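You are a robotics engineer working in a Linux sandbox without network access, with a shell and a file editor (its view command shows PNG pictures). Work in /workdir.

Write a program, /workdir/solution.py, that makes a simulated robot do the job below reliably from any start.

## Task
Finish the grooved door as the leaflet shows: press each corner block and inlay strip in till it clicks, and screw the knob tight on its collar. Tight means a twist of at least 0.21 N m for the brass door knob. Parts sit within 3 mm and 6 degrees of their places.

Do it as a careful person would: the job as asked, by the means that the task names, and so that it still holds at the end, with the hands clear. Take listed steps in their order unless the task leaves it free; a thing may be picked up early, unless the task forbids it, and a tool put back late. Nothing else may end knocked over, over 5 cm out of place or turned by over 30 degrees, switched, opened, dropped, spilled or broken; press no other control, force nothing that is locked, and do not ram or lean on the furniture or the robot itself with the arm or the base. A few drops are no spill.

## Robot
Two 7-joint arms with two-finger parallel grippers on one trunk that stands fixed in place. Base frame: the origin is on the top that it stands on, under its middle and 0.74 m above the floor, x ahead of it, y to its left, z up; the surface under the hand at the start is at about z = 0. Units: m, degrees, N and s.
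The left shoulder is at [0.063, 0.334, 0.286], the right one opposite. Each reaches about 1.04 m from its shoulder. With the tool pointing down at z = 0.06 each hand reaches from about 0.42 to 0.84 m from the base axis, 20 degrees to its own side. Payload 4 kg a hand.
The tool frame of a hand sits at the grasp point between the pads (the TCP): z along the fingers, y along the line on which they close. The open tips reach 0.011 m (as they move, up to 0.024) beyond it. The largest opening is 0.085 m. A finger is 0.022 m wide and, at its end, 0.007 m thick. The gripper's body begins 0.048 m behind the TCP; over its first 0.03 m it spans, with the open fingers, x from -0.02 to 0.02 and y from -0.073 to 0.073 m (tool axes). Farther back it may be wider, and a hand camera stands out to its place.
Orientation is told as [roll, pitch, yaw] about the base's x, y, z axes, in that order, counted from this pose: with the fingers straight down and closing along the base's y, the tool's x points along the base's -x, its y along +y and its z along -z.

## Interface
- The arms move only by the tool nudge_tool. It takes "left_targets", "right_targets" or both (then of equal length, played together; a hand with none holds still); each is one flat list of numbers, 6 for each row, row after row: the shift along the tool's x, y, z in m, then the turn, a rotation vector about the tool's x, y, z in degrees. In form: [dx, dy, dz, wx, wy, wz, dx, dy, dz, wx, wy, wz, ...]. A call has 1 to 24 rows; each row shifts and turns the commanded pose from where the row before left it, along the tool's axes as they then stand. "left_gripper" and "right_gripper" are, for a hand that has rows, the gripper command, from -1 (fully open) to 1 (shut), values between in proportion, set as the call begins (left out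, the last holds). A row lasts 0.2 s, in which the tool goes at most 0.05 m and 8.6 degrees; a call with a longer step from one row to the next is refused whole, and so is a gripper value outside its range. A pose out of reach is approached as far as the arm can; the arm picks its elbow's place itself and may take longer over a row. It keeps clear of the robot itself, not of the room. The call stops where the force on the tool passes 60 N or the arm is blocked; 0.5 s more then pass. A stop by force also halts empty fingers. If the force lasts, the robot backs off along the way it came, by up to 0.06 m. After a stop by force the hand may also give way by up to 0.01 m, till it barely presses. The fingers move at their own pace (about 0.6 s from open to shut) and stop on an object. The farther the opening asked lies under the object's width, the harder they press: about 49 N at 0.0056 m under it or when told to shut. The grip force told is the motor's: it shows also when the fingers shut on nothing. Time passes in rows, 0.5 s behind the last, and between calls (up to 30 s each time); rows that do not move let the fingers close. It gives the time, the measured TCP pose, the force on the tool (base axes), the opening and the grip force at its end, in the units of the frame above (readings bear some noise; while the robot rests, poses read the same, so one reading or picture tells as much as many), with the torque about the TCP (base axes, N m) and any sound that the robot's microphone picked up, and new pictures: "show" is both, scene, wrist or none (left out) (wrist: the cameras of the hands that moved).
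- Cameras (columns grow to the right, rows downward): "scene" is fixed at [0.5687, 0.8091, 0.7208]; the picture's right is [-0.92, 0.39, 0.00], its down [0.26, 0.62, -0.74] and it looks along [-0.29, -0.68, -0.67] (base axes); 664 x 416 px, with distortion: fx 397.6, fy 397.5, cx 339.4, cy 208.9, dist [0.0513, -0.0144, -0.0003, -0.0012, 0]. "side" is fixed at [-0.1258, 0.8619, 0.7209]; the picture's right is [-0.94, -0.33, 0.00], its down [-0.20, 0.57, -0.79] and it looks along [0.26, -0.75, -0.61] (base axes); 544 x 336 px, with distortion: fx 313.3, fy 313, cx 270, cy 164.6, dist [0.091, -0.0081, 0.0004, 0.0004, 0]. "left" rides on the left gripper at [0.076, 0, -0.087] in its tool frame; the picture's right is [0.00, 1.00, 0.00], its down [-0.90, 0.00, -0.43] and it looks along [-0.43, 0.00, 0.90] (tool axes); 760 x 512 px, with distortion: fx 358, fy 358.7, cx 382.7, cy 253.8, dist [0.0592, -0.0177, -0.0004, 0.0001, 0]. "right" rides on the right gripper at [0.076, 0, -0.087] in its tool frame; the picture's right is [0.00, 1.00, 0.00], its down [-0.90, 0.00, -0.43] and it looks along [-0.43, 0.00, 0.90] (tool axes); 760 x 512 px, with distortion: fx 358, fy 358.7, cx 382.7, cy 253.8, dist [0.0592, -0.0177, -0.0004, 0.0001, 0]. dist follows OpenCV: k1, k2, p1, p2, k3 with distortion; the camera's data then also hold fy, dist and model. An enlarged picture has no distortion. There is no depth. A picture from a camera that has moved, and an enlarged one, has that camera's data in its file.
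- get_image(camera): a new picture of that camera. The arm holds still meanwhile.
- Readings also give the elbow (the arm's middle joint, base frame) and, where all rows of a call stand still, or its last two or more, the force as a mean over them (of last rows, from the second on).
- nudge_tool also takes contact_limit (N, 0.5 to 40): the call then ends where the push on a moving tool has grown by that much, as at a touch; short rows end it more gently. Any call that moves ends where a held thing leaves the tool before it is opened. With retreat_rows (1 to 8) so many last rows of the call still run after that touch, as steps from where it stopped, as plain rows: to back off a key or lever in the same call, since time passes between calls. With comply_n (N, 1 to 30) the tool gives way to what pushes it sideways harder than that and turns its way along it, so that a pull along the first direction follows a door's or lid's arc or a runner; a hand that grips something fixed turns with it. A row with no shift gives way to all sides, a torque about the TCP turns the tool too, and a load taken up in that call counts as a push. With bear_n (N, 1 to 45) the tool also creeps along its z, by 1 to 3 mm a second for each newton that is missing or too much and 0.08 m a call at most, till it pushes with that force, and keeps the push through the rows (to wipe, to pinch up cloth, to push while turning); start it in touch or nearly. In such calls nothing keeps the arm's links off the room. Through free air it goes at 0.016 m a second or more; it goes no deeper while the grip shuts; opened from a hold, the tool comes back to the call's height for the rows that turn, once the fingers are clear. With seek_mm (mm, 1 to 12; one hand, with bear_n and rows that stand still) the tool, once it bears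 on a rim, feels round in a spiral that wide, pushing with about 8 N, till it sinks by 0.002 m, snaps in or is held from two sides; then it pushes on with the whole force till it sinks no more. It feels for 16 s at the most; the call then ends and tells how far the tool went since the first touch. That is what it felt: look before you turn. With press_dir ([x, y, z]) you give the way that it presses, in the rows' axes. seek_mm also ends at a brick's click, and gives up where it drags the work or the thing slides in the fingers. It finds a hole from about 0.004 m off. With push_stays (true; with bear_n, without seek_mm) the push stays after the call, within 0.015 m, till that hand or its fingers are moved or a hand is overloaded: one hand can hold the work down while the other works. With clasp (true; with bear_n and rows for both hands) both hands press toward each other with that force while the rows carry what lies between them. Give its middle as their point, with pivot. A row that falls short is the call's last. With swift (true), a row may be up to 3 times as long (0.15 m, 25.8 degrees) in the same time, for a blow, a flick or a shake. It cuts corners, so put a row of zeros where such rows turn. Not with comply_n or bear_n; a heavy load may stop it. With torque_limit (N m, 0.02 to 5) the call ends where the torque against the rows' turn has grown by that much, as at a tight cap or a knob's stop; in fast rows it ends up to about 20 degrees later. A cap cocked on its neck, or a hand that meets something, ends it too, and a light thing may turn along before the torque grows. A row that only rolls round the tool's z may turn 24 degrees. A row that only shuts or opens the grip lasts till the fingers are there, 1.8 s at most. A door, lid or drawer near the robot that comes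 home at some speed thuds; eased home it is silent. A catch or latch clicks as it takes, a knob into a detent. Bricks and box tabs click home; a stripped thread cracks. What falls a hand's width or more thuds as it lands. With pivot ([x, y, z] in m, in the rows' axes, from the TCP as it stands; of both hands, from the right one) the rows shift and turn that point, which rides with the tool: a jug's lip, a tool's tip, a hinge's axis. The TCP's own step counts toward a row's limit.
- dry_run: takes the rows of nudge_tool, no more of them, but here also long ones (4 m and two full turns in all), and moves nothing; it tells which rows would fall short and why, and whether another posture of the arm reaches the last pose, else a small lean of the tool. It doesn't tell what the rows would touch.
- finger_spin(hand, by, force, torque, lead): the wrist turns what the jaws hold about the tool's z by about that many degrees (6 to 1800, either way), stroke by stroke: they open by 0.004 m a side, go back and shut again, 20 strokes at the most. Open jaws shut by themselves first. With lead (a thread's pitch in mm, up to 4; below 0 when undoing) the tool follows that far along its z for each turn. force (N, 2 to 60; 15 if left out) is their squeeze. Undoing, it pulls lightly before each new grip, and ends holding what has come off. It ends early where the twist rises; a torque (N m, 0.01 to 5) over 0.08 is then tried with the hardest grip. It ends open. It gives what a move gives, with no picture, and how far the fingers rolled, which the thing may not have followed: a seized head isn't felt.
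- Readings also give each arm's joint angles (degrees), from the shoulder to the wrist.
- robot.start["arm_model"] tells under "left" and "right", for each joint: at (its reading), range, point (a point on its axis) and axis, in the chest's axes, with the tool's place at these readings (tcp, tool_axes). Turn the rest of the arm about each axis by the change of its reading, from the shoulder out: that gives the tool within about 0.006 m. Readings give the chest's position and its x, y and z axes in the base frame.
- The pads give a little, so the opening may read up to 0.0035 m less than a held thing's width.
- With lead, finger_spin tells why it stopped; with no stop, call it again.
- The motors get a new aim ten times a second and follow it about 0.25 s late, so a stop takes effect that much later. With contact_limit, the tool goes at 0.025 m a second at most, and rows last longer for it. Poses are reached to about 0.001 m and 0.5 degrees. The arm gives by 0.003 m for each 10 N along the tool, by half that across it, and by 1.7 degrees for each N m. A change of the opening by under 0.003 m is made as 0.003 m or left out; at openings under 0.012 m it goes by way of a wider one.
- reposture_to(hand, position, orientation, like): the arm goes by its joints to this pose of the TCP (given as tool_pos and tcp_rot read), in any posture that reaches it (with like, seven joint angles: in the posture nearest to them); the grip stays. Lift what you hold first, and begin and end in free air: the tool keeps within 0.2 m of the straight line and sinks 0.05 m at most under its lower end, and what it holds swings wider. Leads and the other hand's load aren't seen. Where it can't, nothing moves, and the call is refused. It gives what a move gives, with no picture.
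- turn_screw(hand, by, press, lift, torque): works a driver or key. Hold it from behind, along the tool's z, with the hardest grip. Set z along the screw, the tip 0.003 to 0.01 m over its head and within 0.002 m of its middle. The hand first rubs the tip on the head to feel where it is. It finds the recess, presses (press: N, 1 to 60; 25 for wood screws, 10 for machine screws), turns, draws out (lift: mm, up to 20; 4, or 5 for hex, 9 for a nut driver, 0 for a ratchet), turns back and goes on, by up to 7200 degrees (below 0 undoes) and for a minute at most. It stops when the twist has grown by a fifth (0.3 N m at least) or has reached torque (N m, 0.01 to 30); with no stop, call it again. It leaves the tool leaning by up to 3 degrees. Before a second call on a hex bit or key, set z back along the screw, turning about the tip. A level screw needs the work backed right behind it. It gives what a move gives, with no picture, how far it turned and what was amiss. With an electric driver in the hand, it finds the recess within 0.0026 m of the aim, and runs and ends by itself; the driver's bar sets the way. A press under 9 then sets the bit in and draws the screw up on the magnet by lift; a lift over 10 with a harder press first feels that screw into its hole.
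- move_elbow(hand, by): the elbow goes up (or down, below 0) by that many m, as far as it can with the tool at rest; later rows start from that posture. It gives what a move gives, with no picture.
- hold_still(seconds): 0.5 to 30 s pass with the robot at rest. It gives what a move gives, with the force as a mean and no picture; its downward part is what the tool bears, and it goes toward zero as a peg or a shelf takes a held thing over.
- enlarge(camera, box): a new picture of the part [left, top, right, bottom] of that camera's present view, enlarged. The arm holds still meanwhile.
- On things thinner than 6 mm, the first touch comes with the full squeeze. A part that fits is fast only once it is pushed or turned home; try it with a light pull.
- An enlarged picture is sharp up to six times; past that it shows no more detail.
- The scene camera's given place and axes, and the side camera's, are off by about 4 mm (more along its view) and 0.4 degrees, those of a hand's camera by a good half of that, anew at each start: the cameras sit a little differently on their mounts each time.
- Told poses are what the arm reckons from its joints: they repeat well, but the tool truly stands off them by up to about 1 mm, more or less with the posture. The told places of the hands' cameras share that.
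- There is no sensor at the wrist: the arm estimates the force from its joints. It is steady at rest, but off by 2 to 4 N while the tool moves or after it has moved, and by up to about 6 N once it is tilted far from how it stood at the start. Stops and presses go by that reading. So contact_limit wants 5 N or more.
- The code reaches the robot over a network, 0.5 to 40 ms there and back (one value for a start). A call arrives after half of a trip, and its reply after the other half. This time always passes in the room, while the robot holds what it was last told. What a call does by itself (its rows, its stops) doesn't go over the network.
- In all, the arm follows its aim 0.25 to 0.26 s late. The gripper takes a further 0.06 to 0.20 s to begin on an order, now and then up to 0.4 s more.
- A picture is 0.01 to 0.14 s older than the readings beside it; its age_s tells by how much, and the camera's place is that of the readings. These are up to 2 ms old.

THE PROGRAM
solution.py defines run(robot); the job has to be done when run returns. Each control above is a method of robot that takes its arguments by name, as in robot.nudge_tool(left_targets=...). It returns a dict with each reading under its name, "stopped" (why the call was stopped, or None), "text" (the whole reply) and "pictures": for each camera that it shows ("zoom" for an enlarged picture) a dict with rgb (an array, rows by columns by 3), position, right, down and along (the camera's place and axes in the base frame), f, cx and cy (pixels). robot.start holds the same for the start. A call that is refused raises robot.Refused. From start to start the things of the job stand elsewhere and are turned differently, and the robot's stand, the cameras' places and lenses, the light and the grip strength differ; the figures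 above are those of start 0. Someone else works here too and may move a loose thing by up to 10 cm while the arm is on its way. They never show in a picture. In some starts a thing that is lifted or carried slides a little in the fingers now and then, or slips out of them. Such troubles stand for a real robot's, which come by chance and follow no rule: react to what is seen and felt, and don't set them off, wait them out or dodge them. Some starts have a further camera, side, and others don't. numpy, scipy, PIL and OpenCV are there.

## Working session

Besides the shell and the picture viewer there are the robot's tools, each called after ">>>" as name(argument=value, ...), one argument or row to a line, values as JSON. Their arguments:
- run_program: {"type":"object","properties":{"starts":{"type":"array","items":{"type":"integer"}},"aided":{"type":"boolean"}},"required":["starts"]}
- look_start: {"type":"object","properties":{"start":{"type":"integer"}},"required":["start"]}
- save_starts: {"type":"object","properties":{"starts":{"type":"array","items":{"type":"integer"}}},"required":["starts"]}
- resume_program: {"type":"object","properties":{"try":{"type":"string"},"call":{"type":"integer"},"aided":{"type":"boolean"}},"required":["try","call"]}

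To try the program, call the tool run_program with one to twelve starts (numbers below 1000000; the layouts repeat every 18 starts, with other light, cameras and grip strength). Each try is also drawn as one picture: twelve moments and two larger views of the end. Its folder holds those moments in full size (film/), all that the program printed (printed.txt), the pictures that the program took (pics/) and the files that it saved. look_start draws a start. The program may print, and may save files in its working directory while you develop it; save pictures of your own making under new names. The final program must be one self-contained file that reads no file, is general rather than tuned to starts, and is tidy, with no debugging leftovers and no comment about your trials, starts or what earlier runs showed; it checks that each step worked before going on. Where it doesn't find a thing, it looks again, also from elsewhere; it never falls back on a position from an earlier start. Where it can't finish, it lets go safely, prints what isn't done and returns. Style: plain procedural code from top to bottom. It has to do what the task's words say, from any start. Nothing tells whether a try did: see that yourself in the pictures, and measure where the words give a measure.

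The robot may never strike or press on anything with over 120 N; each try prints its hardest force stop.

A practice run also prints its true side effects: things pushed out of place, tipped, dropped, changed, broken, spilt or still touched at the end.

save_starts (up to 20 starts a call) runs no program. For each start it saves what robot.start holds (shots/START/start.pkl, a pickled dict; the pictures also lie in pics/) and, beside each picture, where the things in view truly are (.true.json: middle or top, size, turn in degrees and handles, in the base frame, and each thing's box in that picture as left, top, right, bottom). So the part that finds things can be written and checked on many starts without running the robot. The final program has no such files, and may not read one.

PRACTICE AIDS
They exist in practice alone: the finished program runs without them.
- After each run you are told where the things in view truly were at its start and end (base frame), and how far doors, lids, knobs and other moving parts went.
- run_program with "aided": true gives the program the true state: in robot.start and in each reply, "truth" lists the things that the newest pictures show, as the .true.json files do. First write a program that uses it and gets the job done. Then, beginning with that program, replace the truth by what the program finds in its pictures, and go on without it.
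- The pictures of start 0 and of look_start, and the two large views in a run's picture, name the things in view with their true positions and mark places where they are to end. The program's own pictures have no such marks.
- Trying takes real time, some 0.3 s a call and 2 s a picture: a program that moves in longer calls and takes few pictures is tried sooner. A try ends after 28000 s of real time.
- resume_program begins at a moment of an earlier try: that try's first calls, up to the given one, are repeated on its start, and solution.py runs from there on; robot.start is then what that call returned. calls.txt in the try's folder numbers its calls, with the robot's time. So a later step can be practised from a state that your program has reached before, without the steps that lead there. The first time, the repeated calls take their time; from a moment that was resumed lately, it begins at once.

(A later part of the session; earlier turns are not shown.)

```bash
cd /workdir; cat dev/src/60_grasping.py
```

```text
# ---------------------------------------------------------------- choosing a grip

# How low fingers may reach on a part, in its own frame, so that they stay above the door when it is seated.
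LOWEST_TIP = {"block": TENON + 0.0015, "collar": 0.0012, "knob": 0.012, **{kind: TENON + 0.0015 for kind in STRIP_LENGTH}}
SYMMETRY = {"block": 90, "collar": 30, "knob": 30, **{kind: 180 for kind in STRIP_LENGTH}}
HOVER, SEAT_HOVER = 0.045, 0.075
MOST_SLANT = 56


def ways_to_hold(kind):
    """For each way: the pads' axes at the middle of the faces held, in the part's frame, and points on those faces."""
    if kind in STRIP_LENGTH:
        reach = STRIP_LENGTH[kind] / 2 - 0.012
        holds = [(shift(x, 0, z) @ turn(X, roll), width, 0.007, 0.004, least)
                 for x in np.linspace(-reach, reach, 1 + 2 * int(reach / 0.01))
                 for roll, z, width, least in ((0, 0.010, 0.012, 0.3), (90, 0.008, 0.016, 0.7))]
        tilts = [side + tilt for side in (0, 180) for tilt in range(-45, 46, 15)]
    else:
        z, width, half_length, half_height, apart = {"block": (0.010, 0.024, 0.012, 0.004, 90), "knob": (0.021, 0.030, 0.001, 0.005, 22.5),
                                                     "collar": (0.004, 0.034, 0.001, 0.004, 22.5)}[kind]
        holds = [(turn(Z, yaw) @ shift(0, 0, z), width, half_length, half_height, 0.15 if kind == "block" else 0.4)
                 for yaw in np.arange(0, 180, apart)]
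        tilts = np.arange(-180, 180, 15)
    ways = []
    for (frame, width, half_length, half_height, least), tilt in product(holds, tilts):
        face = box(np.linspace(-half_length, half_length, 9), [0], np.linspace(-half_height, half_height, 9))
        ways.append(SimpleNamespace(frame=frame @ DOWN @ turn(Y, tilt), width=width, face=place(turn(Y, -tilt), face), least=least))
    return ways


def rests_for(kind, tool):
    """The ways in which a part can be laid down by a tool with that pose in the part's frame, the most upright first."""
    if kind in STRIP_LENGTH:
        rests = [turn(X, roll) for roll in (90, -90, 180, 0)]
    else:
        rests = [np.eye(4)] + [turn(X, 90) @ turn(Z, yaw) for yaw in np.arange(0, 360, SYMMETRY[kind])] + [turn(X, 180)]
    rests = [shift(0, 0, -place(rest, SHAPES[kind].corners)[:, 2].min()) @ rest for rest in rests]
    return [rest for rest in rests if lean(-(rest @ tool)[:3, 2]) < MOST_SLANT]


def firmest_grip(kind, way, pose, solids, for_seat):
    """Shifts the pads on a part at a pose to where they hold most of it and keep off the solids; None if they cannot.

    The finger tips leave room for seating the part, or else for laying it down more upright.
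    """
    shifts = box(np.arange(-0.009, 0.0091, 0.003), [0], np.arange(-0.01, 0.0071, 0.0005))
    on_pad = way.face - shifts[:, None]
    held = (np.clip((PAD_HALF_WIDTH - np.abs(on_pad[..., 0])) / 0.003, 0, 1) * np.clip(0.5 - on_pad[..., 2] / 0.001, 0, 1)).mean(1)
    cost = 2 * (1 - held) + 20 * np.abs(shifts[:, 0]) + 10 * np.abs(shifts[:, 2])
    shifts[:, 2] -= tip_depth(way.width)
    tips = place(way.frame, shifts[:, None] + [(x, 0, tip_depth(way.width)) for x in (-PAD_HALF_WIDTH, PAD_HALF_WIDTH)])
    usable = (held >= way.least) & (place(pose, tips)[..., 2].min(1) > 0.0012)
    if for_seat:
        usable &= tips[..., 2].min(1) > LOWEST_TIP[kind] - 1e-6
    elif kind not in STRIP_LENGTH:
        usable &= place(rests_for(kind, way.frame)[0], tips)[..., 2].min(1) > 0.003
    shifts, cost = shifts[usable], cost[usable]

    def gaps(opening, back=0.0):
        return distance_to(solids, place(pose @ way.frame, shifts[:, None] + finger_points(opening) - back * Z)).min(1, initial=1)

    cost = np.where(gaps(way.width) > 0.001, cost, np.inf)
    best = None
    for spare, penalty in ((0.007, 0), (0.0045, 0.3), (0.003, 0.7), (0.002, 1.2)):
        opening = way.width + 2 * spare
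        if np.isfinite(cost).any() and (not best or cost.min() + penalty < best.cost):
            free = np.where(np.minimum(gaps(opening), gaps(opening, 0.01)) > 0.001, cost + penalty, np.inf)
            if free.min() < (best.cost if best else np.inf):
                best = SimpleNamespace(tool=way.frame @ shift(*shifts[free.argmin()]), opening=opening, cost=free.min())
    if best:
        fingers = place(pose @ best.tool, finger_points(best.opening))
        best.cost += sum(0.5 for leeway in (0.003, 0.006) if distance_to(solids, fingers + lathe((0, leeway), sides=4)[:, None]).min() < 0)
    return best


def shows_an_end(hand, load):
    """Whether the hand's camera sees an end of the strip that it holds."""
    lens, ends = lens_at(hand, np.eye(4)), spine_of(SimpleNamespace(kind=load.kind, pose=load.grip))[[0, -1]]
    return (in_picture(lens, project(lens, ends)[0], 20) & (ends[:, 0] > 0.025)).any()


def plan_seating(hand, load, seat):
    """The posture in which a hand best puts its load on the seat; None if it cannot, held as it is."""
    if lean(-load.grip[2, :3]) > 50 or (load.kind in STRIP_LENGTH and not shows_an_end(hand, load)):
        return None
    solids, choices = things_near((S.door @ seat)[:3, 3]), []
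    for yaw in range(0, 360, SYMMETRY[load.kind]):
        goal = S.door @ seat @ turn(Z, yaw) @ inv(load.grip)
        if distance_to(solids, place(goal, finger_points(load.width + 0.006))).min() > -0.0015 and hand_fits(goal, solids):
            posture = best_posture(hand, [shift(0, 0, SEAT_HOVER) @ goal, goal])
            if posture:
                lens = lens_at(hand, posture.poses[0])
                door_seen = in_picture(lens, project(lens, place(S.door, DOOR.points))[0], 80).mean()
                posture.seat, posture.cost = seat @ turn(Z, yaw), posture.cost + max(0, 1 - door_seen / 0.25)
                choices.append(posture)
    return cheapest(choices)


def plan_grasp(part, seat):
    """The best hand and grip for a part: one that can take it to its seat, or else one from which to grip it anew."""
    options = []
    for way in ways_to_hold(part.kind):
        slant, off_top, off_middle = lean(-(part.pose @ way.frame)[:3, 2]), lean(-way.frame[:3, 2]), abs(way.frame[0, 3])
        if slant < MOST_SLANT:
            if off_top < 50:
                options.append((slant / 40 + off_top / 40 + off_middle / 0.05, way, True))
            if part.kind in STRIP_LENGTH:
                options.append((5 + slant / 40 + max(0, 0.043 - off_middle) / 0.015 + off_middle / 0.2, way, False))
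            else:
                options.append((6 + slant / 60 + off_top / 200 + lean(rests_for(part.kind, way.frame)[0][:3, 2]) / 22, way, False))
    solids, best = things_near(middle_of(part), part), None
    for base_cost, way, direct in sorted(options, key=lambda option: option[0]):
        if best and base_cost + 1.5 > best.cost:
            break
        grip = firmest_grip(part.kind, way, part.pose, solids, direct)
        for hand, flip in product(HANDS, (0, 180)) if grip else ():
            tool = part.pose @ grip.tool @ turn(Z, flip)
            posture = hand_fits(tool, solids) and best_posture(hand, [tool @ shift(0, 0, -HOVER), tool, shift(0, 0, HOVER) @ tool])
            if posture:
                posture.load = SimpleNamespace(kind=part.kind, grip=inv(tool) @ part.pose, width=way.width)
                posture.opening = grip.opening
                posture.cost += base_cost + grip.cost + reach_cost(hand, tool[:3, 3]) - 0.5 + (part.failures - 1) * S.random.random()
                if direct and (not best or posture.cost < best.cost):
                    seating = plan_seating(hand, posture.load, seat)
                    posture.cost += 0.5 * seating.cost if seating else np.inf
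                if posture.cost < (best.cost if best else np.inf):
                    best = posture
    return best


# ---------------------------------------------------------------- picking up, handing over and setting down

def feel_towards(hand, pose, stride=0.004, limit=8):
    """Moves slowly to a pose and stops at a touch; tells how far from it the tool ended."""
    nudge(hand, rows_through(hand, [pose], stride), contact_limit=limit)
    check_load(hand)
    return norm(tool_pose(hand)[:3, 3] - pose[:3, 3])


def close_on(hand, load):
    """Shuts the fingers; if they do not find the width that they should, they open again."""
    before = opening_of(hand)
    set_opening(hand, 0)
    if not load.width - 0.0045 < opening_of(hand) < load.width + 0.002:
        set_opening(hand, before)
        raise Trouble("the fingers did not close properly on the %s" % load.kind)
    S.load[hand], load.mishaps = load, 0


def let_go(hand, spare=0.004):
    load, S.load[hand] = S.load[hand], None
    set_opening(hand, load.width + 2 * spare)


def pick_up(part, plan):
    """Grips a part that was just examined, and lifts it."""
    hand, load, shape = plan.hand, plan.load, SHAPES[part.kind]
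    set_opening(hand, plan.opening)
    go_alone(plan)
    view, blockers = look(hand, corners_of(part)), moved(S.door, [DOOR_SLAB]) + board_solids()
    spread = [0.003, 0.003, 0.004, 4, 4, 3] if part.propped else [0.002, 0.002, 0.0005, 1, 1, 2]
    both = fit(shape, part.pose, [part.view, view], spread, [0.002, 0.001, 0.0005][not part.propped:], None, blockers)
    result = fit(shape, both.pose, [view], [0.002, 0.002, 1e-4, 0.2, 0.2, 2], [0.001, 0.0005, 0.00025], None, blockers)
    if result.share < 0.45:
        raise Trouble("the %s is no longer where it was" % part.kind)
    part.pose = result.pose
    tool = part.pose @ inv(load.grip)
    move(hand, tool @ shift(0, 0, -0.026))
    move_exactly(hand, tool @ shift(0, 0, -0.022))
    if feel_towards(hand, tool) > 0.0025:
        raise Trouble("the fingers met something on the way to the %s" % part.kind)
    load.grip = inv(tool_pose(hand)) @ part.pose
    close_on(hand, load)
    S.loose = [other for other in S.loose if other is not part]
    move(hand, shift(0, 0, 0.012) @ tool_pose(hand), 0.004)
    move(hand, shift(0, 0, HOVER) @ tool_pose(hand))
    check_load(hand)


def see_load(hand, holder, view):
    """Measures in a view how a held part lies now; a part that slid has stayed flat between the pads."""
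    load = S.load[holder]
    shape, tool = SHAPES[load.kind], tool_pose(holder)
    spread = [0.004, 0.001, 0.003, 1.5, 5, 1.5] if hand == holder else [0.005, 0.003, 0.004, 1.5, 5, 1.5]
    blurs = [0.002, 0.001, 0.0005, 0.00025, 0.00015]

    def slid(pose, *slides):
        about = tool @ shift(0, 0, 0.02)
        return [about @ shift(x, 0, z) @ turn(Y, angle) @ inv(about) @ pose for x, z, angle in product(*slides)]

    result = fit(shape, tool @ load.grip, [view], spread, blurs, tool)
    if result.share < 0.6:
        result = best_fit(shape, slid(tool @ load.grip, (-0.008, 0, 0.008), (0, 0.004), (-12, 0, 12)), [view], spread, blurs, tool)
    if load.kind in STRIP_LENGTH:
        result = best_fit(shape, slid(result.pose, (-0.002, 0, 0.002), [0], (-2, 0, 2)), [view],
                          [0.002, 0.001, 0.002, 1.5, 2, 1.5], blurs[2:], tool)
    if result.share < 0.4:
        raise Trouble("the %s was not made out in the hand" % load.kind)
    return result.pose


def measure_grip(hand):
    load = S.load[hand]
    view = look(hand, place(tool_pose(hand) @ load.grip, SHAPES[load.kind].corners))
    load.grip = inv(view.tool) @ see_load(hand, hand, view)
    return view


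def plan_handover(giver, seat):
    """Postures in which the other hand can take a strip by the sides of its head, if possible ready for its seat."""
    taker, given, grips = OTHER[giver], S.load[giver], []
    for way, flip in product(ways_to_hold(given.kind), (0, 180)):
        off_top = lean(-way.frame[:3, 2])
        if off_top < 35 and abs(way.frame[0, 3] - inv(given.grip)[0, 3]) > 0.038:
            grip = firmest_grip(given.kind, way, shift(0, 0, 1), [], True)
            load = SimpleNamespace(kind=given.kind, grip=inv(grip.tool @ turn(Z, flip)), width=way.width)
            hand_spheres = np.vstack([HAND_SPHERES, finger_spheres(0.024)])
            gap = (cdist(*(place(inv(each.grip), hand_spheres[:, :3]) for each in (given, load)))
                   - hand_spheres[:, 3] - hand_spheres[:, 3:]).min()
            if gap > 0.008 and shows_an_end(taker, load):
                load.cost = off_top / 20 + abs(way.frame[0, 3]) / 0.03 + 2 * max(0, 1 - gap / 0.025)
                grips.append(load)
    grips = sorted(grips, key=lambda load: load.cost)[:24]
    for load in grips:
        load.cost += 0 if plan_seating(taker, load, seat) else 10
    choices = []
    for load in sorted(grips, key=lambda load: load.cost)[:4]:
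        into_strip = given.grip[2, :3] + load.grip[2, :3]
        level = turn(X, -90 - heading(into_strip[1:])) if norm(into_strip[1:]) > 0.3 else turn(X, 90)
        for _ in range(60):
            spot = S.random.uniform((0.18, -0.2, 0.1), (0.42, 0.2, 0.26))
            pose = shift(*spot) @ turn(Z, S.random.uniform(0, 360)) @ turn(X, S.random.normal(0, 12)) @ level
            giving, taking = pose @ inv(given.grip), pose @ inv(load.grip)
            first = best_posture(giver, [giving, giving @ shift(0, 0, -0.08)], finger_spheres(given.width, given), TRAVEL_FLOOR)
            second = first and best_posture(taker, [taking @ shift(0, 0, -0.1), taking], finger_spheres(0.024), TRAVEL_FLOOR, first)
            if second and off_table(spot[None])[0] < -0.04:
                narrow = max(0, 1 - clearance(taker, second.joints, beside=first)[0] / 0.06)
                choices.append(SimpleNamespace(giving=first, taking=second, load=load,
                                               cost=load.cost + first.cost + second.cost + 5 * spot[2] + 2 * narrow))
        if len(choices) >= 6:
            break
    return cheapest(choices)


def hand_over(plan):
    """Passes a strip to the other hand."""
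    giver, taker, load = plan.giving.hand, plan.taking.hand, plan.load
    set_opening(taker, load.width + 0.016)
    go_alone(plan.giving)
    travel(plan.taking)
    for back in (0.05, 0.022):
        move_exactly(taker, tool_pose(giver) @ S.load[giver].grip @ inv(load.grip) @ shift(0, 0, -back), 0.0015, 0.7)
        S.load[giver].grip = inv(tool_pose(giver)) @ see_load(taker, giver, look(taker))
    strip = tool_pose(giver) @ S.load[giver].grip
    if feel_towards(taker, strip @ inv(load.grip)) > 0.0025:
        raise Trouble("the fingers met something on the way to the %s" % load.kind)
    load.grip = inv(tool_pose(taker)) @ strip
    close_on(taker, load)
    let_go(giver, 0.008)
    move(giver, tool_pose(giver) @ shift(0, 0, -0.08), 0.015)
    check_load(taker)


def plan_laying(hand, rest):
    """The posture in which a hand best lays its load on a free spot in a rest, with a view to the next grip; or None."""
    load, shape, cells, choices = S.load[hand], SHAPES[S.load[hand].kind], table_cells(), []
    solids = [planes for planes in things_near(S.door[:3, 3], reach=1.0) if planes is not TABLE_TOP]
    room = np.minimum(distance_to(solids, cells), -off_table(cells) - 0.02)
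    cells = cells[np.argsort(norm(cells - tool_pose(hand)[:3, 3], axis=1) - 10 * np.minimum(room, 0.05))]
    for attempt in range(600):
        axes = turn(Z, S.random.uniform(0, 360)) @ rest
        cell = cells[S.random.integers(min(len(cells), 30 + attempt))]
        pose = shift(*(cell - place(axes, shape.middle))[:2]) @ axes
        part, tool = SimpleNamespace(kind=load.kind, pose=pose, failures=1), pose @ inv(load.grip)
        fingers = place(tool, finger_points(load.width + 0.012))
        if distance_to(solids, np.vstack([fingers, spine_of(part)])).min() < 0.012 or fingers[:, 2].min() < -0.001:
            continue
        posture = hand_fits(tool, solids) and best_posture(hand, [shift(0, 0, HOVER) @ tool, tool, tool @ shift(0, 0, -HOVER)])
        if posture:
            next_grasp = plan_grasp(part, SEATS[S.done][1])
            posture.cost += 2 * next_grasp.cost if next_grasp else 100
            choices.append(posture)
        if len(choices) == 20:
            break
    return cheapest(choices)


def set_down(hand):
    """Lays the held part on a free spot, as nearly upright as the grip allows."""
    load = S.load[hand]
    plan = next(filter(None, (plan_laying(hand, rest) for rest in rests_for(load.kind, inv(load.grip)))), None)
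    if not plan:
        raise Trouble("no free spot for the %s" % load.kind)
    go_alone(plan)
    move(hand, shift(0, 0, 0.012) @ plan.poses[1])
    feel_towards(hand, plan.poses[1], 0.002, 6)
    part = SimpleNamespace(kind=load.kind, pose=tool_pose(hand) @ load.grip, merit=1.0, failures=0)
    part.seen, part.yaw = middle_of(part), heading(part.pose[:3, 0] if abs(part.pose[2, 0]) < 0.7 else part.pose[:3, 1])
    S.loose.append(part)
    let_go(hand, 0.006)
    move(hand, plan.poses[2])


def tips_at(point, yaw, tilt):
    """The tool pose in which the lowest edge of the shut fingers is at a point."""
    axes = turn(Z, yaw) @ turn(Y, tilt) @ DOWN
    points = place(axes, finger_points(0))
    return shift(*(point - points[points[:, 2] < points[:, 2].min() + 1e-4].mean(0))) @ axes


def plan_drag(part, change, obstacles):
    """The posture in which shut fingers best press on a part and slide it by a level change; None if they cannot."""
    section = place(part.pose, SHAPES[part.kind].corners * [part.kind not in STRIP_LENGTH, 1, 1])
    top, up = section[section[:, 2] > section[:, 2].max() - 0.001].mean(0), shift(0, 0, HOVER)
    for along in np.unique(np.array([0, 0.2, 0.4]) * STRIP_LENGTH.get(part.kind, 0)):
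        choices = []
        for side, yaw, tilt in product({along, -along}, part.yaw + np.arange(0, 360, 45), (0, 20, -20, 40, -40)):
            start = tips_at(top + side * part.pose[:3, 0], yaw, tilt)
            end = shift(*change) @ start
            track = place(start, finger_points(0)) + np.linspace(0, 1, 10)[:, None, None] * change
            if distance_to(obstacles, track).min() > 0.002 and hand_fits(start, obstacles) and hand_fits(end, obstacles):
                choices += [best_posture(hand, [up @ start, start, end, up @ end]) for hand in HANDS]
        if cheapest(choices):
            return cheapest(choices)


def drag(part, seat):
    """Slides a part that cannot be gripped where it lies to where it can, or at least to a more open place."""
    obstacles = [planes for planes in things_near(middle_of(part), part, 0.3) if planes is not TABLE_TOP]
    spine, pose, changes, best = spine_of(part), part.pose, [], None
    room = min(distance_to(obstacles, spine).min(), SHAPES[part.kind].corners[:, 1].max() + 0.004) - 0.001
    for distance, way in product((0.02, 0.04, 0.07, 0.1), place(turn(Z, part.yaw), lathe((0, 1), sides=12))):
        track = spine + np.linspace(0, distance, 20)[:, None, None] * way
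        if distance_to(obstacles, track).min() > room and off_table(track[-1]).max() < max(-0.02, off_table(spine).max()):
            openness = np.minimum(distance_to(obstacles, track[-1] + 0.01 * Z), 0.08).mean()
            changes.append((openness - 0.3 * distance + 0.003 * part.failures * S.random.random(), distance * way))
    for _, change in sorted(changes, key=lambda each: -each[0])[:16]:
        plan = plan_drag(part, change, obstacles)
        part.pose = shift(*change) @ pose
        helps = plan and plan_grasp(part, seat)
        part.pose, best = pose, plan if helps else best or plan
        if helps:
            break
    if not best:
        raise Trouble("the %s can be neither gripped nor slid" % part.kind)
    hand, (_, start, end, _) = best.hand, best.poses
    go_alone(best)
    set_opening(hand, 0)
    if feel_towards(hand, shift(0, 0, -0.004) @ start, 0.004, 5) < 0.007:
        nudge(hand, [np.zeros(6)] * 3, bear_n=6, press_dir=down_for(hand))
        nudge(hand, rows_through(hand, [end @ inv(start) @ tool_pose(hand)], 0.002), bear_n=6, press_dir=down_for(hand))
        part.pose = shift(*(tool_pose(hand) - start)[:2, 3]) @ pose
        part.seen = middle_of(part)
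    rise(hand, HOVER)
```

```bash
cd /workdir; cat dev/src/70_seating.py dev/src/80_knob.py dev/src/90_run.py; cat dev/hooks.py dev/chaos.py dev/off.py dev/build.sh dev/lg.sh dev/par.sh
```

```text
# ---------------------------------------------------------------- putting parts in their seats

# How far above its seat a part first meets the door, its neighbours or the stud, and how far above it it comes to rest.
MEETS = {"block": TENON, "collar": STUD_TOP - DOOR_TOP, "knob": 0.010, **{kind: 0.010 for kind in STRIP_LENGTH}}
RESTS_AT = {"block": 0.0012, "collar": 0.0, "knob": 0.0064, **{kind: 0.0018 for kind in STRIP_LENGTH}}


def see_door(view, held=()):
    """The door's pose as a close view of it and its blocks shows it; the pose known so far if the view shows too little."""
    heads = [place(seat, SHAPES[kind].pieces[0]) for kind, seat in SEATS[:S.done] if kind == "block"]
    others = solids_of(part for part in seated_parts() if part.kind != "block")
    result = fit(make_shape(*heads, lines=DOOR_LINES, spacing=0.003, most=30), S.door, [view],
                 [0.003, 0.003, 0.002, 0.4, 0.4, 0.7], [0.002, 0.001, 0.0005, 0.00025], None, others + list(held))
    if result.share < 0.5 or result.count < 20:
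        return S.door
    S.door = shift(*result.pose[:2, 3]) @ turn(Z, heading(result.pose[:3, 0]))
    return result.pose


def aim(hand, seat):
    """Measures the held part and the door with the same camera; gives the tool pose in which the part would be seated."""
    load = S.load[hand]
    view = measure_grip(hand)
    if view.focal[0] > 1.1 * S.lens[hand].focal[0]:
        view = look(hand)
    return see_door(view, moved(view.tool @ load.grip, SHAPES[load.kind].solids)) @ seat @ inv(load.grip)


def insert(hand, seat):
    """Lines the held part up over its seat, lowers it in until it rests, and lets it go."""
    kind = S.load[hand].kind
    above = shift(0, 0, MEETS[kind] + 0.004)

    def is_in():
        return S.snaps or tool_pose(hand)[2, 3] - goal[2, 3] < RESTS_AT[kind] + 0.0018

    for _ in range(2):
        goal = aim(hand, seat)
        for _ in range(3):
            move_exactly(hand, above @ goal, 0.0004, 0.25)
            last, goal = goal, aim(hand, seat)
            change = step_between(last, goal)
            if norm(change[:3]) < 0.0008 and norm(change[3:]) < 1.5:
                break
        move_exactly(hand, above @ goal, 0.0004, 0.25)
        feel_towards(hand, shift(0, 0, RESTS_AT[kind] - 0.003) @ goal, 0.002, 12)
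        if not is_in():
            nudge(hand, [np.zeros(6)] * 3, bear_n=10, seek_mm=3, press_dir=down_for(hand))
            check_load(hand)
        if is_in():
            let_go(hand)
            rise(hand, 0.03)
            return
        rise(hand, MEETS[kind] + 0.03)
    raise Trouble("the %s did not go into its seat" % kind)


def missed_seat(kind, seat):
    """Notes that a part has to be fetched again from near its seat, and gives the trouble to raise."""
    S.placed, S.lost_at = False, (S.door @ seat)[:3, 3]
    return Trouble("the %s is not in its seat" % kind)


def see_on_stud(hand, kind, seat):
    """Where the collar or the knob sits on the stud, and how high above its seat."""
    shape = SHAPES[kind]
    door = see_door(look(hand), moved(S.door @ seat, shape.solids))
    guesses = [door @ seat @ shift(0, 0, height) for height in np.linspace(0, RESTS_AT[kind], 3)]
    result = best_fit(shape, guesses, [look(hand, place(guesses[1], shape.corners))], [0.0007, 0.0007, 0.003, 1, 1, 0],
                      [0.001, 0.0005, 0.00025], door, moved(door, [DOOR_SLAB]))
    if result.share < 0.45:
        raise missed_seat(kind, seat)
    return result.pose[:3, 3], step_between(door @ seat, result.pose)[2]


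def check_collar(seat):
    hand = look_at((S.door @ seat)[:3, 3], 0.19, np.arange(0, 360, 45))
    if see_on_stud(hand, "collar", seat)[1] > 0.004:
        raise missed_seat("collar", seat)


def plan_press(point):
    """A posture for pressing down on a point with the tips of shut fingers."""
    choices = []
    for tilt in (0, 15, -15, 30, -30):
        for hand, yaw in product(HANDS, range(0, 360, 30)):
            tool = tips_at(point, heading(-tool_pose(hand)[:3, 0]) + yaw, tilt)
            posture = best_posture(hand, [shift(0, 0, 0.025) @ tool, tool])
            if posture:
                posture.cost += abs(tilt) / 15 + reach_cost(hand, point) + is_parked(hand)
                choices.append(posture)
        if choices and cheapest(choices).cost < 2:
            break
    if not choices:
        raise Trouble("no way to press on the seat")
    return cheapest(choices)


def press(point):
    """Feels for a part's top at a point and presses there, harder and harder, until it clicks.

    Tells how far above the point the finger tips ended.
    """
    plan = plan_press(point)
    hand, flush = plan.hand, plan.poses[1]
    go_alone(plan)
    set_opening(hand, 0)
    feel_towards(hand, shift(0, 0, -0.0035) @ flush)
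    if -0.002 < tool_pose(hand)[2, 3] - flush[2, 3] < 0.004:
        for force in (25, 35, 45):
            if not S.snaps:
                nudge(hand, [np.zeros(6)] * 5, bear_n=force, press_dir=down_for(hand))
        if not S.snaps:
            nudge(hand, [np.r_[down_for(hand), 0, 0, 0] * 0.001] * 4)
    height = tool_pose(hand)[2, 3] - flush[2, 3]
    rise(hand, 0.05)
    return height


def press_home(kind, seat):
    """Presses a part that lies in its seat until it clicks and sits flush."""
    reach, heights = 0.35 * STRIP_LENGTH.get(kind, 0), []
    for along in (0, reach, -reach):
        heights.append(press(place(S.door @ seat, [along, 0, HEAD_TOP])))
        if S.snaps and abs(heights[-1]) < 0.0015:
            return
        if not S.snaps and not -0.002 < heights[-1] < 0.004:
            break
    if not S.snaps and np.abs(heights).max() > 0.0006:
        raise missed_seat(kind, seat)


# ---------------------------------------------------------------- the knob

THREAD_PITCH = 0.001
TIGHT = 0.4  # N m: over the 0.21 asked for by as much as the wrist's estimate may be off
KNOB_GRIP = SimpleNamespace(kind="knob", width=0.030)


def plan_stroke(knob):
    """The posture from which a hand can turn the knob far in one stroke, with its tool as upright as can be."""
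    for tilt, sweep in ((0, 180), (0, 120), (15, 120), (15, 90), (22, 120), (22, 90), (30, 90), (30, 60)):
        choices = []
        for hand, yaw, side in product(HANDS, range(0, 360, 15), {tilt, -tilt}):
            grip = turn(Z, yaw) @ shift(0, 0, 0.021) @ DOWN @ turn(Y, side) @ shift(0, 0, 0.006 - tip_depth(KNOB_GRIP.width))
            poses = [knob @ turn(Z, -angle) @ grip for angle in (0, -8, *range(15, sweep + 1, 15))]
            posture = best_posture(hand, [shift(0, 0, HOVER) @ poses[0]] + poses)
            if posture:
                posture.grip, posture.sweep = grip, sweep
                posture.cost += reach_cost(hand, knob[:3, 3])
                choices.append(posture)
        if choices:
            return cheapest(choices)
    raise Trouble("no way to turn the knob")


def turn_knob(plan, knob):
    """Turns the knob round the stud, stroke by stroke, until it withstands the twist through several small steps."""
    hand, stopped = plan.hand, False

    def row(degrees):
        return step_between(plan.grip, shift(0, 0, -THREAD_PITCH * degrees / 360) @ turn(Z, -degrees) @ plan.grip)

    def twist_in_step():
        nudge(hand, [row(3)])
        return S.reading[hand + "_ft_torque"][2]

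    def turn_back():
        angle = (60 - heading((inv(knob) @ tool_pose(hand) @ inv(plan.grip))[:3, 0])) % 360 - 60
        move_through(hand, [knob @ turn(Z, -each) @ plan.grip for each in [*np.arange(angle - 8, -4, -8), -6, 0]])

    idle_twist = np.mean([twist_in_step() for _ in range(12)])
    for _ in range(8 + 2600 // plan.sweep):
        turn_back()
        close_on(hand, KNOB_GRIP)
        twists = []
        while stopped and len(twists) < 12:
            twists.append(twist_in_step() - idle_twist)
            if sum(twists[-6:]) / 6 > TIGHT:
                return
        stopped = nudge(hand, [row(7.5)] * int((plan.sweep - 3 * len(twists)) / 7.5), torque_limit=TIGHT)
        let_go(hand, 0.006)
    raise Trouble("the knob did not get tight")


def screw_tight(seat):
    """Screws the knob that sits on the stud down, and checks that it lies on its collar."""
    plan = plan_stroke(S.door @ seat)
    hand = plan.hand
    set_opening(hand, KNOB_GRIP.width + 0.016)
    go_alone(plan)
    middle, _ = see_on_stud(hand, "knob", seat)
    knob = shift(*(middle - (S.door @ seat)[:3, 3])[:2]) @ S.door @ seat
    move_exactly(hand, shift(0, 0, 0.028) @ knob @ plan.grip)
    if feel_towards(hand, knob @ plan.grip) > 0.0025:
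        raise Trouble("the fingers met something on the way to the knob")
    try:
        turn_knob(plan, knob)
    finally:
        if S.load[hand]:
            let_go(hand, 0.006)
    rise(hand, HOVER)
    if see_on_stud(hand, "knob", seat)[1] > 0.002:
        raise Trouble("the knob is not down on its collar")


# ---------------------------------------------------------------- the job

def holder():
    return next((hand for hand in HANDS if S.load[hand]), None)


def take_hold(kind, seat):
    """Picks a part of the kind up, or at least slides one to where it can be picked up."""
    part = find(kind, (S.door @ seat)[:3, 3])
    plan = plan_grasp(part, seat)
    if plan:
        pick_up(part, plan)
    else:
        drag(part, seat)


def fetch(kind, seat):
    """Gets a part of the kind into a hand that can seat it; gives the posture for doing so."""
    for _ in range(12):
        hand = holder()
        if not hand:
            take_hold(kind, seat)
        elif S.load[hand].mishaps >= 2:
            set_down(hand)
        else:
            measure_grip(hand)
            seating = plan_seating(hand, S.load[hand], seat)
            if seating:
                return seating
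            handover = kind in STRIP_LENGTH and plan_handover(hand, seat)
            if handover:
                hand_over(handover)
            else:
                set_down(hand)
    raise Trouble("the %s could not be gripped for its seat" % kind)


def fit_part(kind, seat):
    """Takes the next part to its seat, unless it has got there already, and makes it fast."""
    if holder() or not S.placed:
        S.placed = False
        seating = fetch(kind, seat)
        go_alone(seating)
        S.placed = True
        insert(seating.hand, seating.seat)
    if kind == "knob":
        screw_tight(seat)
    elif kind == "collar":
        check_collar(seat)
    else:
        press_home(kind, seat)


def persist(tries, step, *arguments):
    """Tries a step until it works, backing off after each mishap; tells whether it did."""
    for _ in range(tries):
        try:
            step(*arguments)
            return True
        except Trouble as trouble:
            print("Mishap: %s." % trouble)
            back_off()
    return False


def get_ready(start):
    """Learns where the cameras sit and where the door and everything round it lie."""
    for hand in HANDS:
        calibrate_camera(hand)
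    if not locate_leaflet(locate_door(start), 0.025):
        S.leaflet = moved(S.door, [LEAFLET_ZONE])
    S.parking = {hand: find_parking(hand) for hand in HANDS}
    survey()


def clear_hands():
    if holder():
        set_down(holder())
    for hand in sorted(HANDS, key=is_parked):
        park(hand)


def run(robot):
    start = robot.start
    S.robot, S.reading, S.random = robot, start, np.random.default_rng(1)
    S.arms = {hand: read_arm(start, hand) for hand in HANDS}
    S.mount, S.load = dict.fromkeys(HANDS, CAMERA_MOUNT), dict.fromkeys(HANDS)
    S.lens = {hand: make_view(start["pictures"][hand], hand) for hand in HANDS}
    S.leaflet_pose, S.leaflet, S.boards = None, [], []
    S.loose, S.hunches, S.not_there, S.done, S.snaps = [], [], [], 0, 0
    if persist(2, get_ready, start):
        for kind, seat in SEATS:
            S.snaps, S.placed, S.lost_at = 0, False, None
            if not persist(12, fit_part, kind, seat):
                break
            S.done += 1
        persist(3, clear_hands)
    if S.done < len(SEATS):
        print("Not done: %s." % ", ".join(kind for kind, _ in SEATS[S.done:]))
    else:
        print("The door is finished.")


# ================= dev hooks (never in the final file) =================
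import pickle, time, traceback, functools, sys
cv2.setNumThreads(1)
np.set_printoptions(precision=4, suppress=True, linewidth=200)
MM = np.array([1e3, 1e3, 1e3, 1, 1, 1])
DBG = SimpleNamespace(n=0, truth={}, tag='', calls=0, depth=0, stack=[])
CALLF = open('calls.pkl', 'wb'); LOGF = open('log.txt', 'a')
def log(*a): print('[%.0f #%d]' % (S.reading['t'], DBG.calls) + ' ' * DBG.depth, *a, file=LOGF, flush=True)
def notes(r=None):
    r = r or S.reading
    return [l[:200] for l in r['text'].split('\n') if not l.startswith(('t:', 'left_', 'right_', 'chest', 'stops so')) and 'joints allow' not in l]
def st(h, tag=''):
    r = S.reading; log(tag, r[h+'_tool_pos'], r[h+'_tcp_rot'], 'F', r[h+'_force'], 'T', r[h+'_ft_torque'], 'w', r[h+'_grip_width'])
def state():
    keep = {k: getattr(S, k, None) for k in ('door', 'mount', 'leaflet', 'leaflet_pose', 'boards', 'done', 'not_there', 'load', 'arms', 'parking', 'snaps')}
    keep['loose'] = [SimpleNamespace(**{a: b for a, b in vars(p).items() if a != 'view'}) for p in getattr(S, 'loose', [])]
    return keep
def _trouble(self, *a):
    Exception.__init__(self, *a); self.told = 1; log('X', sys._getframe(1).f_code.co_name, 'TROUBLE', *a)
Trouble.__init__ = _trouble
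_make_view = make_view
def make_view(picture, hand=None):
    v = _make_view(picture, hand)
    DBG.n += 1; v.n = DBG.n
    d = dict(picture); d['rgb'] = cv2.imencode('.png', np.asarray(picture['rgb'])[..., ::-1])[1]
    pickle.dump(dict(picture=d, hand=hand, reading={k: x for k, x in S.reading.items() if k != 'pictures'}, S=state(), tag='/'.join(DBG.stack), truth=DBG.truth, call=DBG.calls), open('v%03d.pkl' % DBG.n, 'wb'))
    return v
class Spy:
    def __init__(s, robot): s.r = robot; s.start = robot.start; s.Refused = robot.Refused
    def __getattr__(s, name):
        def call(**k):
            out = getattr(s.r, name)(**k)
            DBG.calls += 1
            pickle.dump((name, k, {a: b for a, b in out.items() if a not in ('pictures', 'truth')}), CALLF); CALLF.flush()
            if 'truth' in out and out.get('pictures'): DBG.truth = out['truth']
            if name not in ('get_image', 'enlarge', 'dry_run'):
                n = notes(out)
                if n: print('[%.0f #%d]   ! %s: %s' % (out['t'], DBG.calls, name, n), file=LOGF, flush=True)
            return out
        return call
def brief(x):
    if isinstance(x, np.ndarray) and x.shape == (4, 4): return 'P(%s|%s)' % (np.round(x[:3, 3] * 1e3, 1), np.round(Rotation.from_matrix(x[:3, :3]).as_euler('xyz', degrees=True), 1))
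    if isinstance(x, np.ndarray): return str((x * MM).round(2) if x.shape == (6,) else x.round(4))
    if isinstance(x, float): return '%.4f' % x
    if isinstance(x, SimpleNamespace):
        if hasattr(x, 'rgb'): return 'v%d' % x.n
        return '{' + ' '.join('%s=%s' % (k, brief(v.round() if k == 'joints' else v)) for k, v in vars(x).items() if k in ('hand', 'kind', 'pose', 'joints', 'cost', 'gap', 'load', 'grip', 'opening', 'share', 'count', 'giving', 'taking', 'merit', 'sweep')) + '}'
    if isinstance(x, (list, tuple)): return '[%d]' % len(x)
    return str(x)
def trace(name, args=True, enter=False, after=None):
    f = globals()[name]
    @functools.wraps(f)
    def g(*a, **k):
        t0 = time.process_time()
        if enter: log('>', name, *(brief(x) for x in a if args))
        DBG.stack.append(name); DBG.depth += enter
        try: r = f(*a, **k)
        except Trouble as e:
            DBG.stack.pop(); DBG.depth -= enter
            if not hasattr(e, 'told'): e.told = 1; log('X', name, 'TROUBLE', e)
            raise
        DBG.stack.pop(); DBG.depth -= enter
        cpu = time.process_time() - t0
        if not enter or r is not None or after: log('<', name, *(brief(x) for x in a if args and not enter), '->', brief(r), after(r, *a) if after else '', '(cpu %.1f)' % cpu if cpu > 1 else '')
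        return r
    globals()[name] = g
_fit = fit
def fit(*a, **k):
    r = _fit(*a, **k); DBG.fit = r; return r
_best_fit = best_fit
def best_fit(*a):
    r = _best_fit(*a); DBG.fit = r; return r
lastfit = lambda *a: 'share %.2f n %d v%d' % (DBG.fit.share, DBG.fit.count, DBG.n)
def tool_state(r, hand, *a):
    x = S.reading; return '%s F%s w%s' % (brief(tool_pose(hand)), x[hand + '_force'], x[hand + '_grip_width'])
for n in ('fit_part', 'pick_up', 'hand_over', 'set_down', 'insert', 'press_home', 'screw_tight', 'back_off', 'search_near', 'drag'):
    if n in globals(): trace(n, enter=True, args=n in ('fit_part', 'search_near'))
trace('survey', enter=True, after=lambda r: '%s boards %d ' % (brief(S.door), len(S.boards)) + ' '.join('%s%s' % (p.kind, middle_of(p)[:2].round(3)) for p in S.loose))
trace('examine', args=False, after=lambda r, p: brief(p) + ' v%d' % DBG.n)
trace('recognise', args=False)
for n in ('plan_handover', 'find_door', 'plan_stroke', 'plan_laying'): trace(n, args=False)
_plan_grasp = plan_grasp
def plan_grasp(*a):
    r = _plan_grasp(*a)
    if not DBG.stack or DBG.stack[-1] not in ('plan_laying', 'drag'): log('< plan_grasp ->', brief(r))
    return r
trace('take_posture')
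trace('calibrate_camera', after=lambda r, h: brief(step_between(CAMERA_MOUNT, S.mount[h])))
trace('see_load', args=False, after=lambda r, h, o, v: 'grip change %s %s' % (brief(step_between(tool_pose(o) @ S.load[o].grip, r)), lastfit()))
trace('see_door', args=False, after=lastfit); trace('see_on_stud', args=False, after=lambda r, *a: '%s %.1f %s' % (r[0], r[1] * 1e3, lastfit()))
trace('aim', args=False, after=lambda r, h, s: 'to go ' + brief(step_between(tool_pose(h), r)))
for n in ('feel_towards', 'close_on'): trace(n, args=False, after=tool_state)
trace('press', args=False)
_nudge = nudge
def nudge(hand, rows, **o):
    r = _nudge(hand, rows, **o)
    if 'bear_n' in o or 'torque_limit' in o: log('nudge', {a: b for a, b in o.items() if a != 'press_dir'}, tool_state(r, hand), 'T', S.reading[hand + '_ft_torque'])
    return r
_run = run
def run(robot):
    try: _run(Spy(robot))
    finally: log('END seated', S.done, 'cpu %.0f' % time.process_time())
# ---- dev only: drop the load on purpose now and then
CH = SimpleNamespace(rng=None, count={})
_move_through = move_through
def move_through(hand, poses, stride=0.048, **options):
    if CH.rng is None: CH.rng = np.random.default_rng(int(abs(S.reading['left_tool_pos'][0]) * 1e4 + S.lens['left'].focal[0] * 100))
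    caller = sys._getframe(1).f_code.co_name
    load = S.load[hand]
    if load and load is not KNOB_GRIP and caller == 'travel' and not S.load[OTHER[hand]] and CH.count.get(S.done, 0) < 1 and CH.rng.random() < 0.7:
        rows = rows_through(hand, poses, stride)
        if len(rows) > 3:
            CH.count[S.done] = CH.count.get(S.done, 0) + 1
            k = int(CH.rng.integers(1, len(rows)))
            nudge(hand, rows[:k])
            nudge(hand, rows[k:k + 2], **{hand + '_gripper': float(1 - 2 * (load.width + 0.012) / WIDEST)})
            log('CHAOS drop', load.kind, tool_pose(hand)[:3, 3])
            set_opening(hand, 0)
            raise Trouble('chaos')
    _move_through(hand, poses, stride, **options)
"""offline helpers: load the source parts and saved pictures"""
import glob,pickle,json,os,sys,time
for f in sorted(glob.glob('/workdir/dev/src/*.py')): exec(compile(open(f).read(),f,'exec'),globals())
np.set_printoptions(precision=4,suppress=True,linewidth=170)
sys.path.insert(0,'/workdir/dev')
from mont import mont
def L(f): return pickle.load(open(f,'rb'))
if 'tool_pose' not in globals():
    def tool_pose(h):
        T=shift(*S.reading[h+'_tool_pos']); T[:3,:3]=Rotation.from_euler('xyz',S.reading[h+'_tcp_rot'],degrees=True).as_matrix()@np.diag([-1.,1,-1]); return T
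    def opening_of(h): return S.reading[h+'_grip_width']
S.mount={h:CAMERA_MOUNT for h in HANDS}; S.done=0; S.not_there=[]; S.hunches=[]; S.leaflet_pose=None; S.random=np.random.default_rng(0)
def draw(view,items,scale=1,crop=None,blockers=()):
    im=np.ascontiguousarray(view.rgb[...,::-1]).astype(np.uint8); im=cv2.resize(im,None,fx=scale,fy=scale,interpolation=cv2.INTER_CUBIC)
    for k,(shape,pose) in enumerate(items):
        pts,_=visible_edges(shape,pose,view,view.blockers+list(blockers))
        for u,v in (project(view,pts)[0]+0.5)*scale-0.5: cv2.circle(im,(int(u*16),int(v*16)),20,[(0,0,255),(0,255,0),(255,0,0),(255,0,255)][k%4],-1,cv2.LINE_AA,4)
    if crop is not None: im=im[int(crop[1]*scale):int(crop[3]*scale),int(crop[0]*scale):int(crop[2]*scale)]
    return im
def calls(d):
    out=[]
    with open(d+'/calls.pkl','rb') as f:
        while True:
            try: out.append(pickle.load(f))
            except EOFError: return out
def V(f):
    """view from a saved v*.pkl; sets S.reading/S.mount"""
    d=L(f); p=dict(d['picture']); p['rgb']=cv2.imdecode(p['rgb'],1)[...,::-1]
    S.reading=d['reading']
    for k,x in d['S'].items():
        if x is not None: setattr(S,k,x)
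    if d['S'].get('seated') is not None: S.done=len(d['S']['seated'])
    v=make_view(p,d['hand']); v.tag=d['tag']; v.truth=d['truth']; v.reading=d['reading']; v.file=f
    return v
def views(d,tag=None):
    out=[]
    for f in sorted(glob.glob(d+'/v*.pkl')):
        t=L(f)['tag']; t=t if isinstance(t,str) else t[0]
        if tag is None or t==tag: out.append(V(f))
    return out
SURVEYS=sorted(glob.glob('/workdir/runs/00[678]_start*'),key=lambda d:int(d.split('start')[-1]))
KIND={'corner block':'block','long inlay strip':'long strip','short inlay strip':'short strip','brass inlay strip':'brass strip','knob collar':'collar','brass door knob':'knob','leaflet':'leaflet','grooved laminate door':'door','short strip board':'short board','long strip board':'long board'}
def all_truth(d):
    T={}
    for f in sorted(glob.glob(d+'/v*.pkl')):
        for t in L(f)['truth']: T[(t['name'],tuple(np.round(t['centre'][:2],2)))]=dict(t,kind=KIND[t['name']])
    out=[]
    for t in T.values():
        if not any(o['kind']==t['kind'] and norm(np.subtract(o['centre'],t['centre']))<0.005 for o in out): out.append(t)
    return out
cv2.setNumThreads(1)
_st=L('/workdir/shots/0/start.pkl')
S.lens={h:SimpleNamespace(rgb=np.zeros((512,760,3)),focal=np.array([358.,358.]),centre=np.array([380.,256.]),distortion=np.array([0.05,-0.017,0,0,0])) for h in HANDS}
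#!/bin/bash
# build.sh            -> final solution.py ; build.sh dev [extra.py..] -> with hooks
cd /workdir
if [ -z "$1" ]; then cat dev/src/*.py > solution.py; else shift; (echo "import os; os.environ['OPENBLAS_NUM_THREADS']=os.environ['OMP_NUM_THREADS']='1'"; cat dev/src/*.py dev/hooks.py "$@") > solution.py; fi
python3 -m py_compile solution.py && wc -l solution.py; python3 -m pyflakes solution.py 2>/dev/null
#!/bin/bash
# lg.sh run from to : compact log between sim times
awk -v a=${2:-0} -v b=${3:-99999} '{t=substr($1,2)+0; if (t>=a && t<=b) print}' $1/log.txt | grep -v -e '< recognise' -e '> fetch' -e '> find' -e '< find' -e '> pick_up' -e '< pick_up' -e 'the force on the tool changed' -e '< press ->' -e '< insert' | sed -e 's/  */ /g' -e 's/; the commanded pose.*//' -e 's/merit=[0-9.]*//' -e 's/kind=//g' -e 's/pose=//g' | cut -c1-${W:-175}
#!/bin/bash
export OMP_NUM_THREADS=1 OPENBLAS_NUM_THREADS=1; cd /workdir
(python3 $1 0 > /tmp/a.txt 2>&1 &  python3 $1 1 > /tmp/b.txt 2>&1; wait); cat /tmp/a.txt /tmp/b.txt
```

```bash
cd /workdir; cat dev/t6.py; cat dev/tchain.py; ls runs | tail -30; grep -h -i "meet\|refus\|short" runs/017_*/log.txt | grep -v "short strip" | cut -c1-260 | head -40
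```

```text
exec(open('/workdir/dev/off.py').read())
V('runs/017_start56/v124.pkl')
rows=[]
for d in sorted(glob.glob('runs/01[67]_start*')):
    v=V(sorted(glob.glob(d+'/v*.pkl'))[10])
    for i,(n,k,r) in enumerate(calls(d)):
        if 'left_joint angles' not in r or n not in('nudge_tool','reposture_to'): continue
        a,ra=spheres('left',np.array(r['left_joint angles'])); b,rb=spheres('right',np.array(r['right_joint angles']))
        g=cdist(a[0],b[0])-ra[:,None]-rb; ia,ib=np.unravel_index(g.argmin(),g.shape)
        bad='would meet' in r['text']
        if g.min()<0.04 or bad: rows.append((d[5:],i,round(g.min(),3),int(ia),int(ib),bad,r['text'].split('would meet')[1][:16] if bad else ''))
from collections import defaultdict
G=defaultdict(list)
for r in rows: G[(r[5],r[6],min(r[3:5]),max(r[3:5]))].append(r[2])
for k in sorted(G): print(k,len(G[k]),min(G[k]),max(G[k]))
exec(open('/workdir/dev/off.py').read())
half=int(sys.argv[1])
def chain(kind,pose,seat):
    line=''
    for step in range(5):
        part=SimpleNamespace(kind=kind,pose=pose,failures=1)
        S.load=dict.fromkeys(HANDS)
        p=plan_grasp(part,seat)
        if not p: return line+' NOGRASP'
        load=p.load; S.load[p.hand]=load
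        line+=' [%.0f %s sl%.0f off%.0f c%.1f]'%(lean(pose[:3,2]),p.hand[0],lean(-p.poses[1][:3,2]),lean(-load.grip[2,:3]),p.cost)
        if plan_seating(p.hand,load,seat): return line+' ok'
        if kind in STRIP_LENGTH and plan_handover(p.hand,seat): return line+' handover'
        q=next(filter(None, (plan_laying(p.hand, rest) for rest in rests_for(kind, inv(load.grip)))), None)
        if not q: return line+' NOLAY'
        pose=q.poses[1]@load.grip
    return line+' LOOP'
for f in [['017_start58/v070','017_start61/v030'],['017_start52/v040','017_start63/v040']][half]:
    v=V('runs/%s.pkl'%f); rng=np.random.default_rng(1); cells=table_cells()
    cells=cells[(norm((cells-S.door[:3,3])[:,:2],axis=1)<0.42)]
    for kind,rolls,done in (('block',(180,90,180,90),3),('knob',(180,90,180,90),10),('collar',(0,),9)):
        S.done=done; seat=SEATS[done][1]
        for roll in rolls:
            solids=[p for p in things_near(S.door[:3,3],reach=1) if p is not TABLE_TOP]
            c=cells[distance_to(solids,cells)>0.03]; c=c[rng.integers(len(c))]
            axes=turn(Z,rng.uniform(0,360))@turn(X,roll); pose=shift(*c[:2],-place(axes,SHAPES[kind].corners)[:,2].min())@axes
            t=time.time(); print(f[4:11],kind,c[:2].round(2),chain(kind,pose,seat),'%.0fs'%(time.time()-t),flush=True)
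014_start47
014_start48
015_start43
015_start47
015_start49
015_start50
016_start36
016_start38
016_start39
016_start40
016_start41
016_start42
016_start44
016_start46
016_start47
016_start48
016_start49
016_start50
017_start51
017_start52
017_start53
017_start54
017_start55
017_start56
017_start58
017_start61
017_start63
017_start64
017_start66
017_start68
[2356 #1524]   X command TROUBLE reposture_to was refused: it found no way there; nothing moved
[2405 #1532]  X command TROUBLE reposture_to was refused: it found no way there; nothing moved
[3070 #1778]   X command TROUBLE reposture_to was refused: it found no way there; nothing moved
[3606 #1952]   X command TROUBLE reposture_to was refused: it found no way there; nothing moved
[164 #97]   X command TROUBLE reposture_to was refused: it found no way there; nothing moved
[885 #546]   X command TROUBLE reposture_to was refused: it found no way there; nothing moved
[886 #547]   ! nudge_tool: ['left hand out of reach, approached as far as the arm can: row 3 (row 3: the arm would meet the other arm; short by 0.024 m and 3.0 degrees)']
[886 #548]   ! nudge_tool: ['left hand out of reach, approached as far as the arm can: row 1 (row 1: the arm would meet the other arm; short by 0.03 m and 4.0 degrees)']
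[887 #549]   ! nudge_tool: ['left hand out of reach, approached as far as the arm can: row 1 (row 1: the arm would meet the other arm; short by 0.023 m and 3.0 degrees)']
[888 #550]   ! nudge_tool: ['left hand out of reach, approached as far as the arm can: row 1 (row 1: the arm would meet the other arm; short by 0.03 m and 4.0 degrees)']
[889 #551]   ! nudge_tool: ['left hand out of reach, approached as far as the arm can: row 1 (row 1: the arm would meet the other arm; short by 0.023 m and 3.0 degrees)']
[944 #563]   ! nudge_tool: ['left hand out of reach, approached as far as the arm can: row 10 (row 10: the arm would meet the other arm; short by 0.013 m and 1.0 degrees)']
[946 #564]   ! nudge_tool: ['left hand out of reach, approached as far as the arm can: row 1 (row 1: the arm would meet the other arm; short by 0.023 m and 2.0 degrees)']
[947 #565]   ! nudge_tool: ['left hand out of reach, approached as far as the arm can: row 1 (row 1: the arm would meet the other arm; short by 0.021 m and 2.0 degrees)']
[947 #566]   ! nudge_tool: ['left hand out of reach, approached as far as the arm can: row 1 (row 1: the arm would meet the other arm; short by 0.022 m and 2.0 degrees)']
[948 #567]   ! nudge_tool: ['left hand out of reach, approached as far as the arm can: row 1 (row 1: the arm would meet the other arm; short by 0.022 m and 2.0 degrees)']
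[992 #577]   ! nudge_tool: ['left hand out of reach, approached as far as the arm can: row 14 (row 14: the arm would meet the other arm; short by 0.026 m and 2.0 degrees)']
[994 #578]   ! nudge_tool: ['left hand out of reach, approached as far as the arm can: row 1 (row 1: the arm would meet the other arm; short by 0.026 m and 1.0 degrees)']
[994 #579]   ! nudge_tool: ['left hand out of reach, approached as far as the arm can: row 1 (row 1: the arm would meet the other arm; short by 0.025 m and 1.0 degrees)']
[995 #580]   ! nudge_tool: ['left hand out of reach, approached as far as the arm can: row 1 (row 1: the arm would meet the other arm; short by 0.025 m and 2.0 degrees)']
[996 #581]   ! nudge_tool: ['left hand out of reach, approached as far as the arm can: row 1 (row 1: the arm would meet the other arm; short by 0.025 m and 2.0 degrees)']
[1054 #592]   ! nudge_tool: ['left hand out of reach, approached as far as the arm can: row 8 (row 8: the arm would meet the other arm; short by 0.015 m and 2.0 degrees)']
[1056 #593]   ! nudge_tool: ['left hand out of reach, approached as far as the arm can: row 1 (row 1: the arm would meet the other arm; short by 0.026 m and 3.0 degrees)']
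[1056 #594]   ! nudge_tool: ['left hand out of reach, approached as far as the arm can: row 1 (row 1: the arm would meet the other arm; short by 0.025 m and 3.0 degrees)']
[1057 #595]   ! nudge_tool: ['left hand out of reach, approached as far as the arm can: row 1 (row 1: the arm would meet the other arm; short by 0.025 m and 3.0 degrees)']
[1058 #596]   ! nudge_tool: ['left hand out of reach, approached as far as the arm can: row 1 (row 1: the arm would meet the other arm; short by 0.025 m and 3.0 degrees)']
[1060 #598]   ! nudge_tool: ['left hand out of reach, approached as far as the arm can: row 1 (row 1: the arm would meet the other arm; short by 0.014 m and 0.0 degrees)']
[1097 #607]   ! nudge_tool: ['left hand out of reach, approached as far as the arm can: row 11 (row 11: the arm would meet the other arm; short by 0.008 m and 0.0 degrees)']
[1109 #617]   ! nudge_tool: ['left hand out of reach, approached as far as the arm can: row 2 (row 2: the arm would meet the other arm; short by 0.017 m and 0.0 degrees)']
[1116 #620]   ! nudge_tool: ['left hand out of reach, approached as far as the arm can: row 1 (row 1: the arm would meet the other arm; short by 0.042 m and 3.0 degrees)']
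[742 #431]   ! nudge_tool: ['left hand out of reach, approached as far as the arm can: row 1 (row 1: the arm would meet the other arm; short by 0.025 m and 2.0 degrees)']
[743 #432]   ! nudge_tool: ["left hand out of reach, approached as far as the arm can: row 2 (row 2: the arm would meet the robot's body; short by 0.019 m and 2.0 degrees)"]
[744 #433]   ! nudge_tool: ["left hand out of reach, approached as far as the arm can: row 5 (row 5: the arm would meet the robot's body; short by 0.022 m and 2.0 degrees)"]
[745 #434]   ! nudge_tool: ["left hand out of reach, approached as far as the arm can: row 1 (row 1: the arm would meet the robot's body; short by 0.029 m and 2.0 degrees)"]
[746 #435]   ! nudge_tool: ["left hand out of reach, approached as far as the arm can: row 1 (row 1: the arm would meet the robot's body; short by 0.029 m and 2.0 degrees)"]
[746 #436]   ! nudge_tool: ["left hand out of reach, approached as far as the arm can: row 1 (row 1: the arm would meet the robot's body; short by 0.029 m and 2.0 degrees)"]
```

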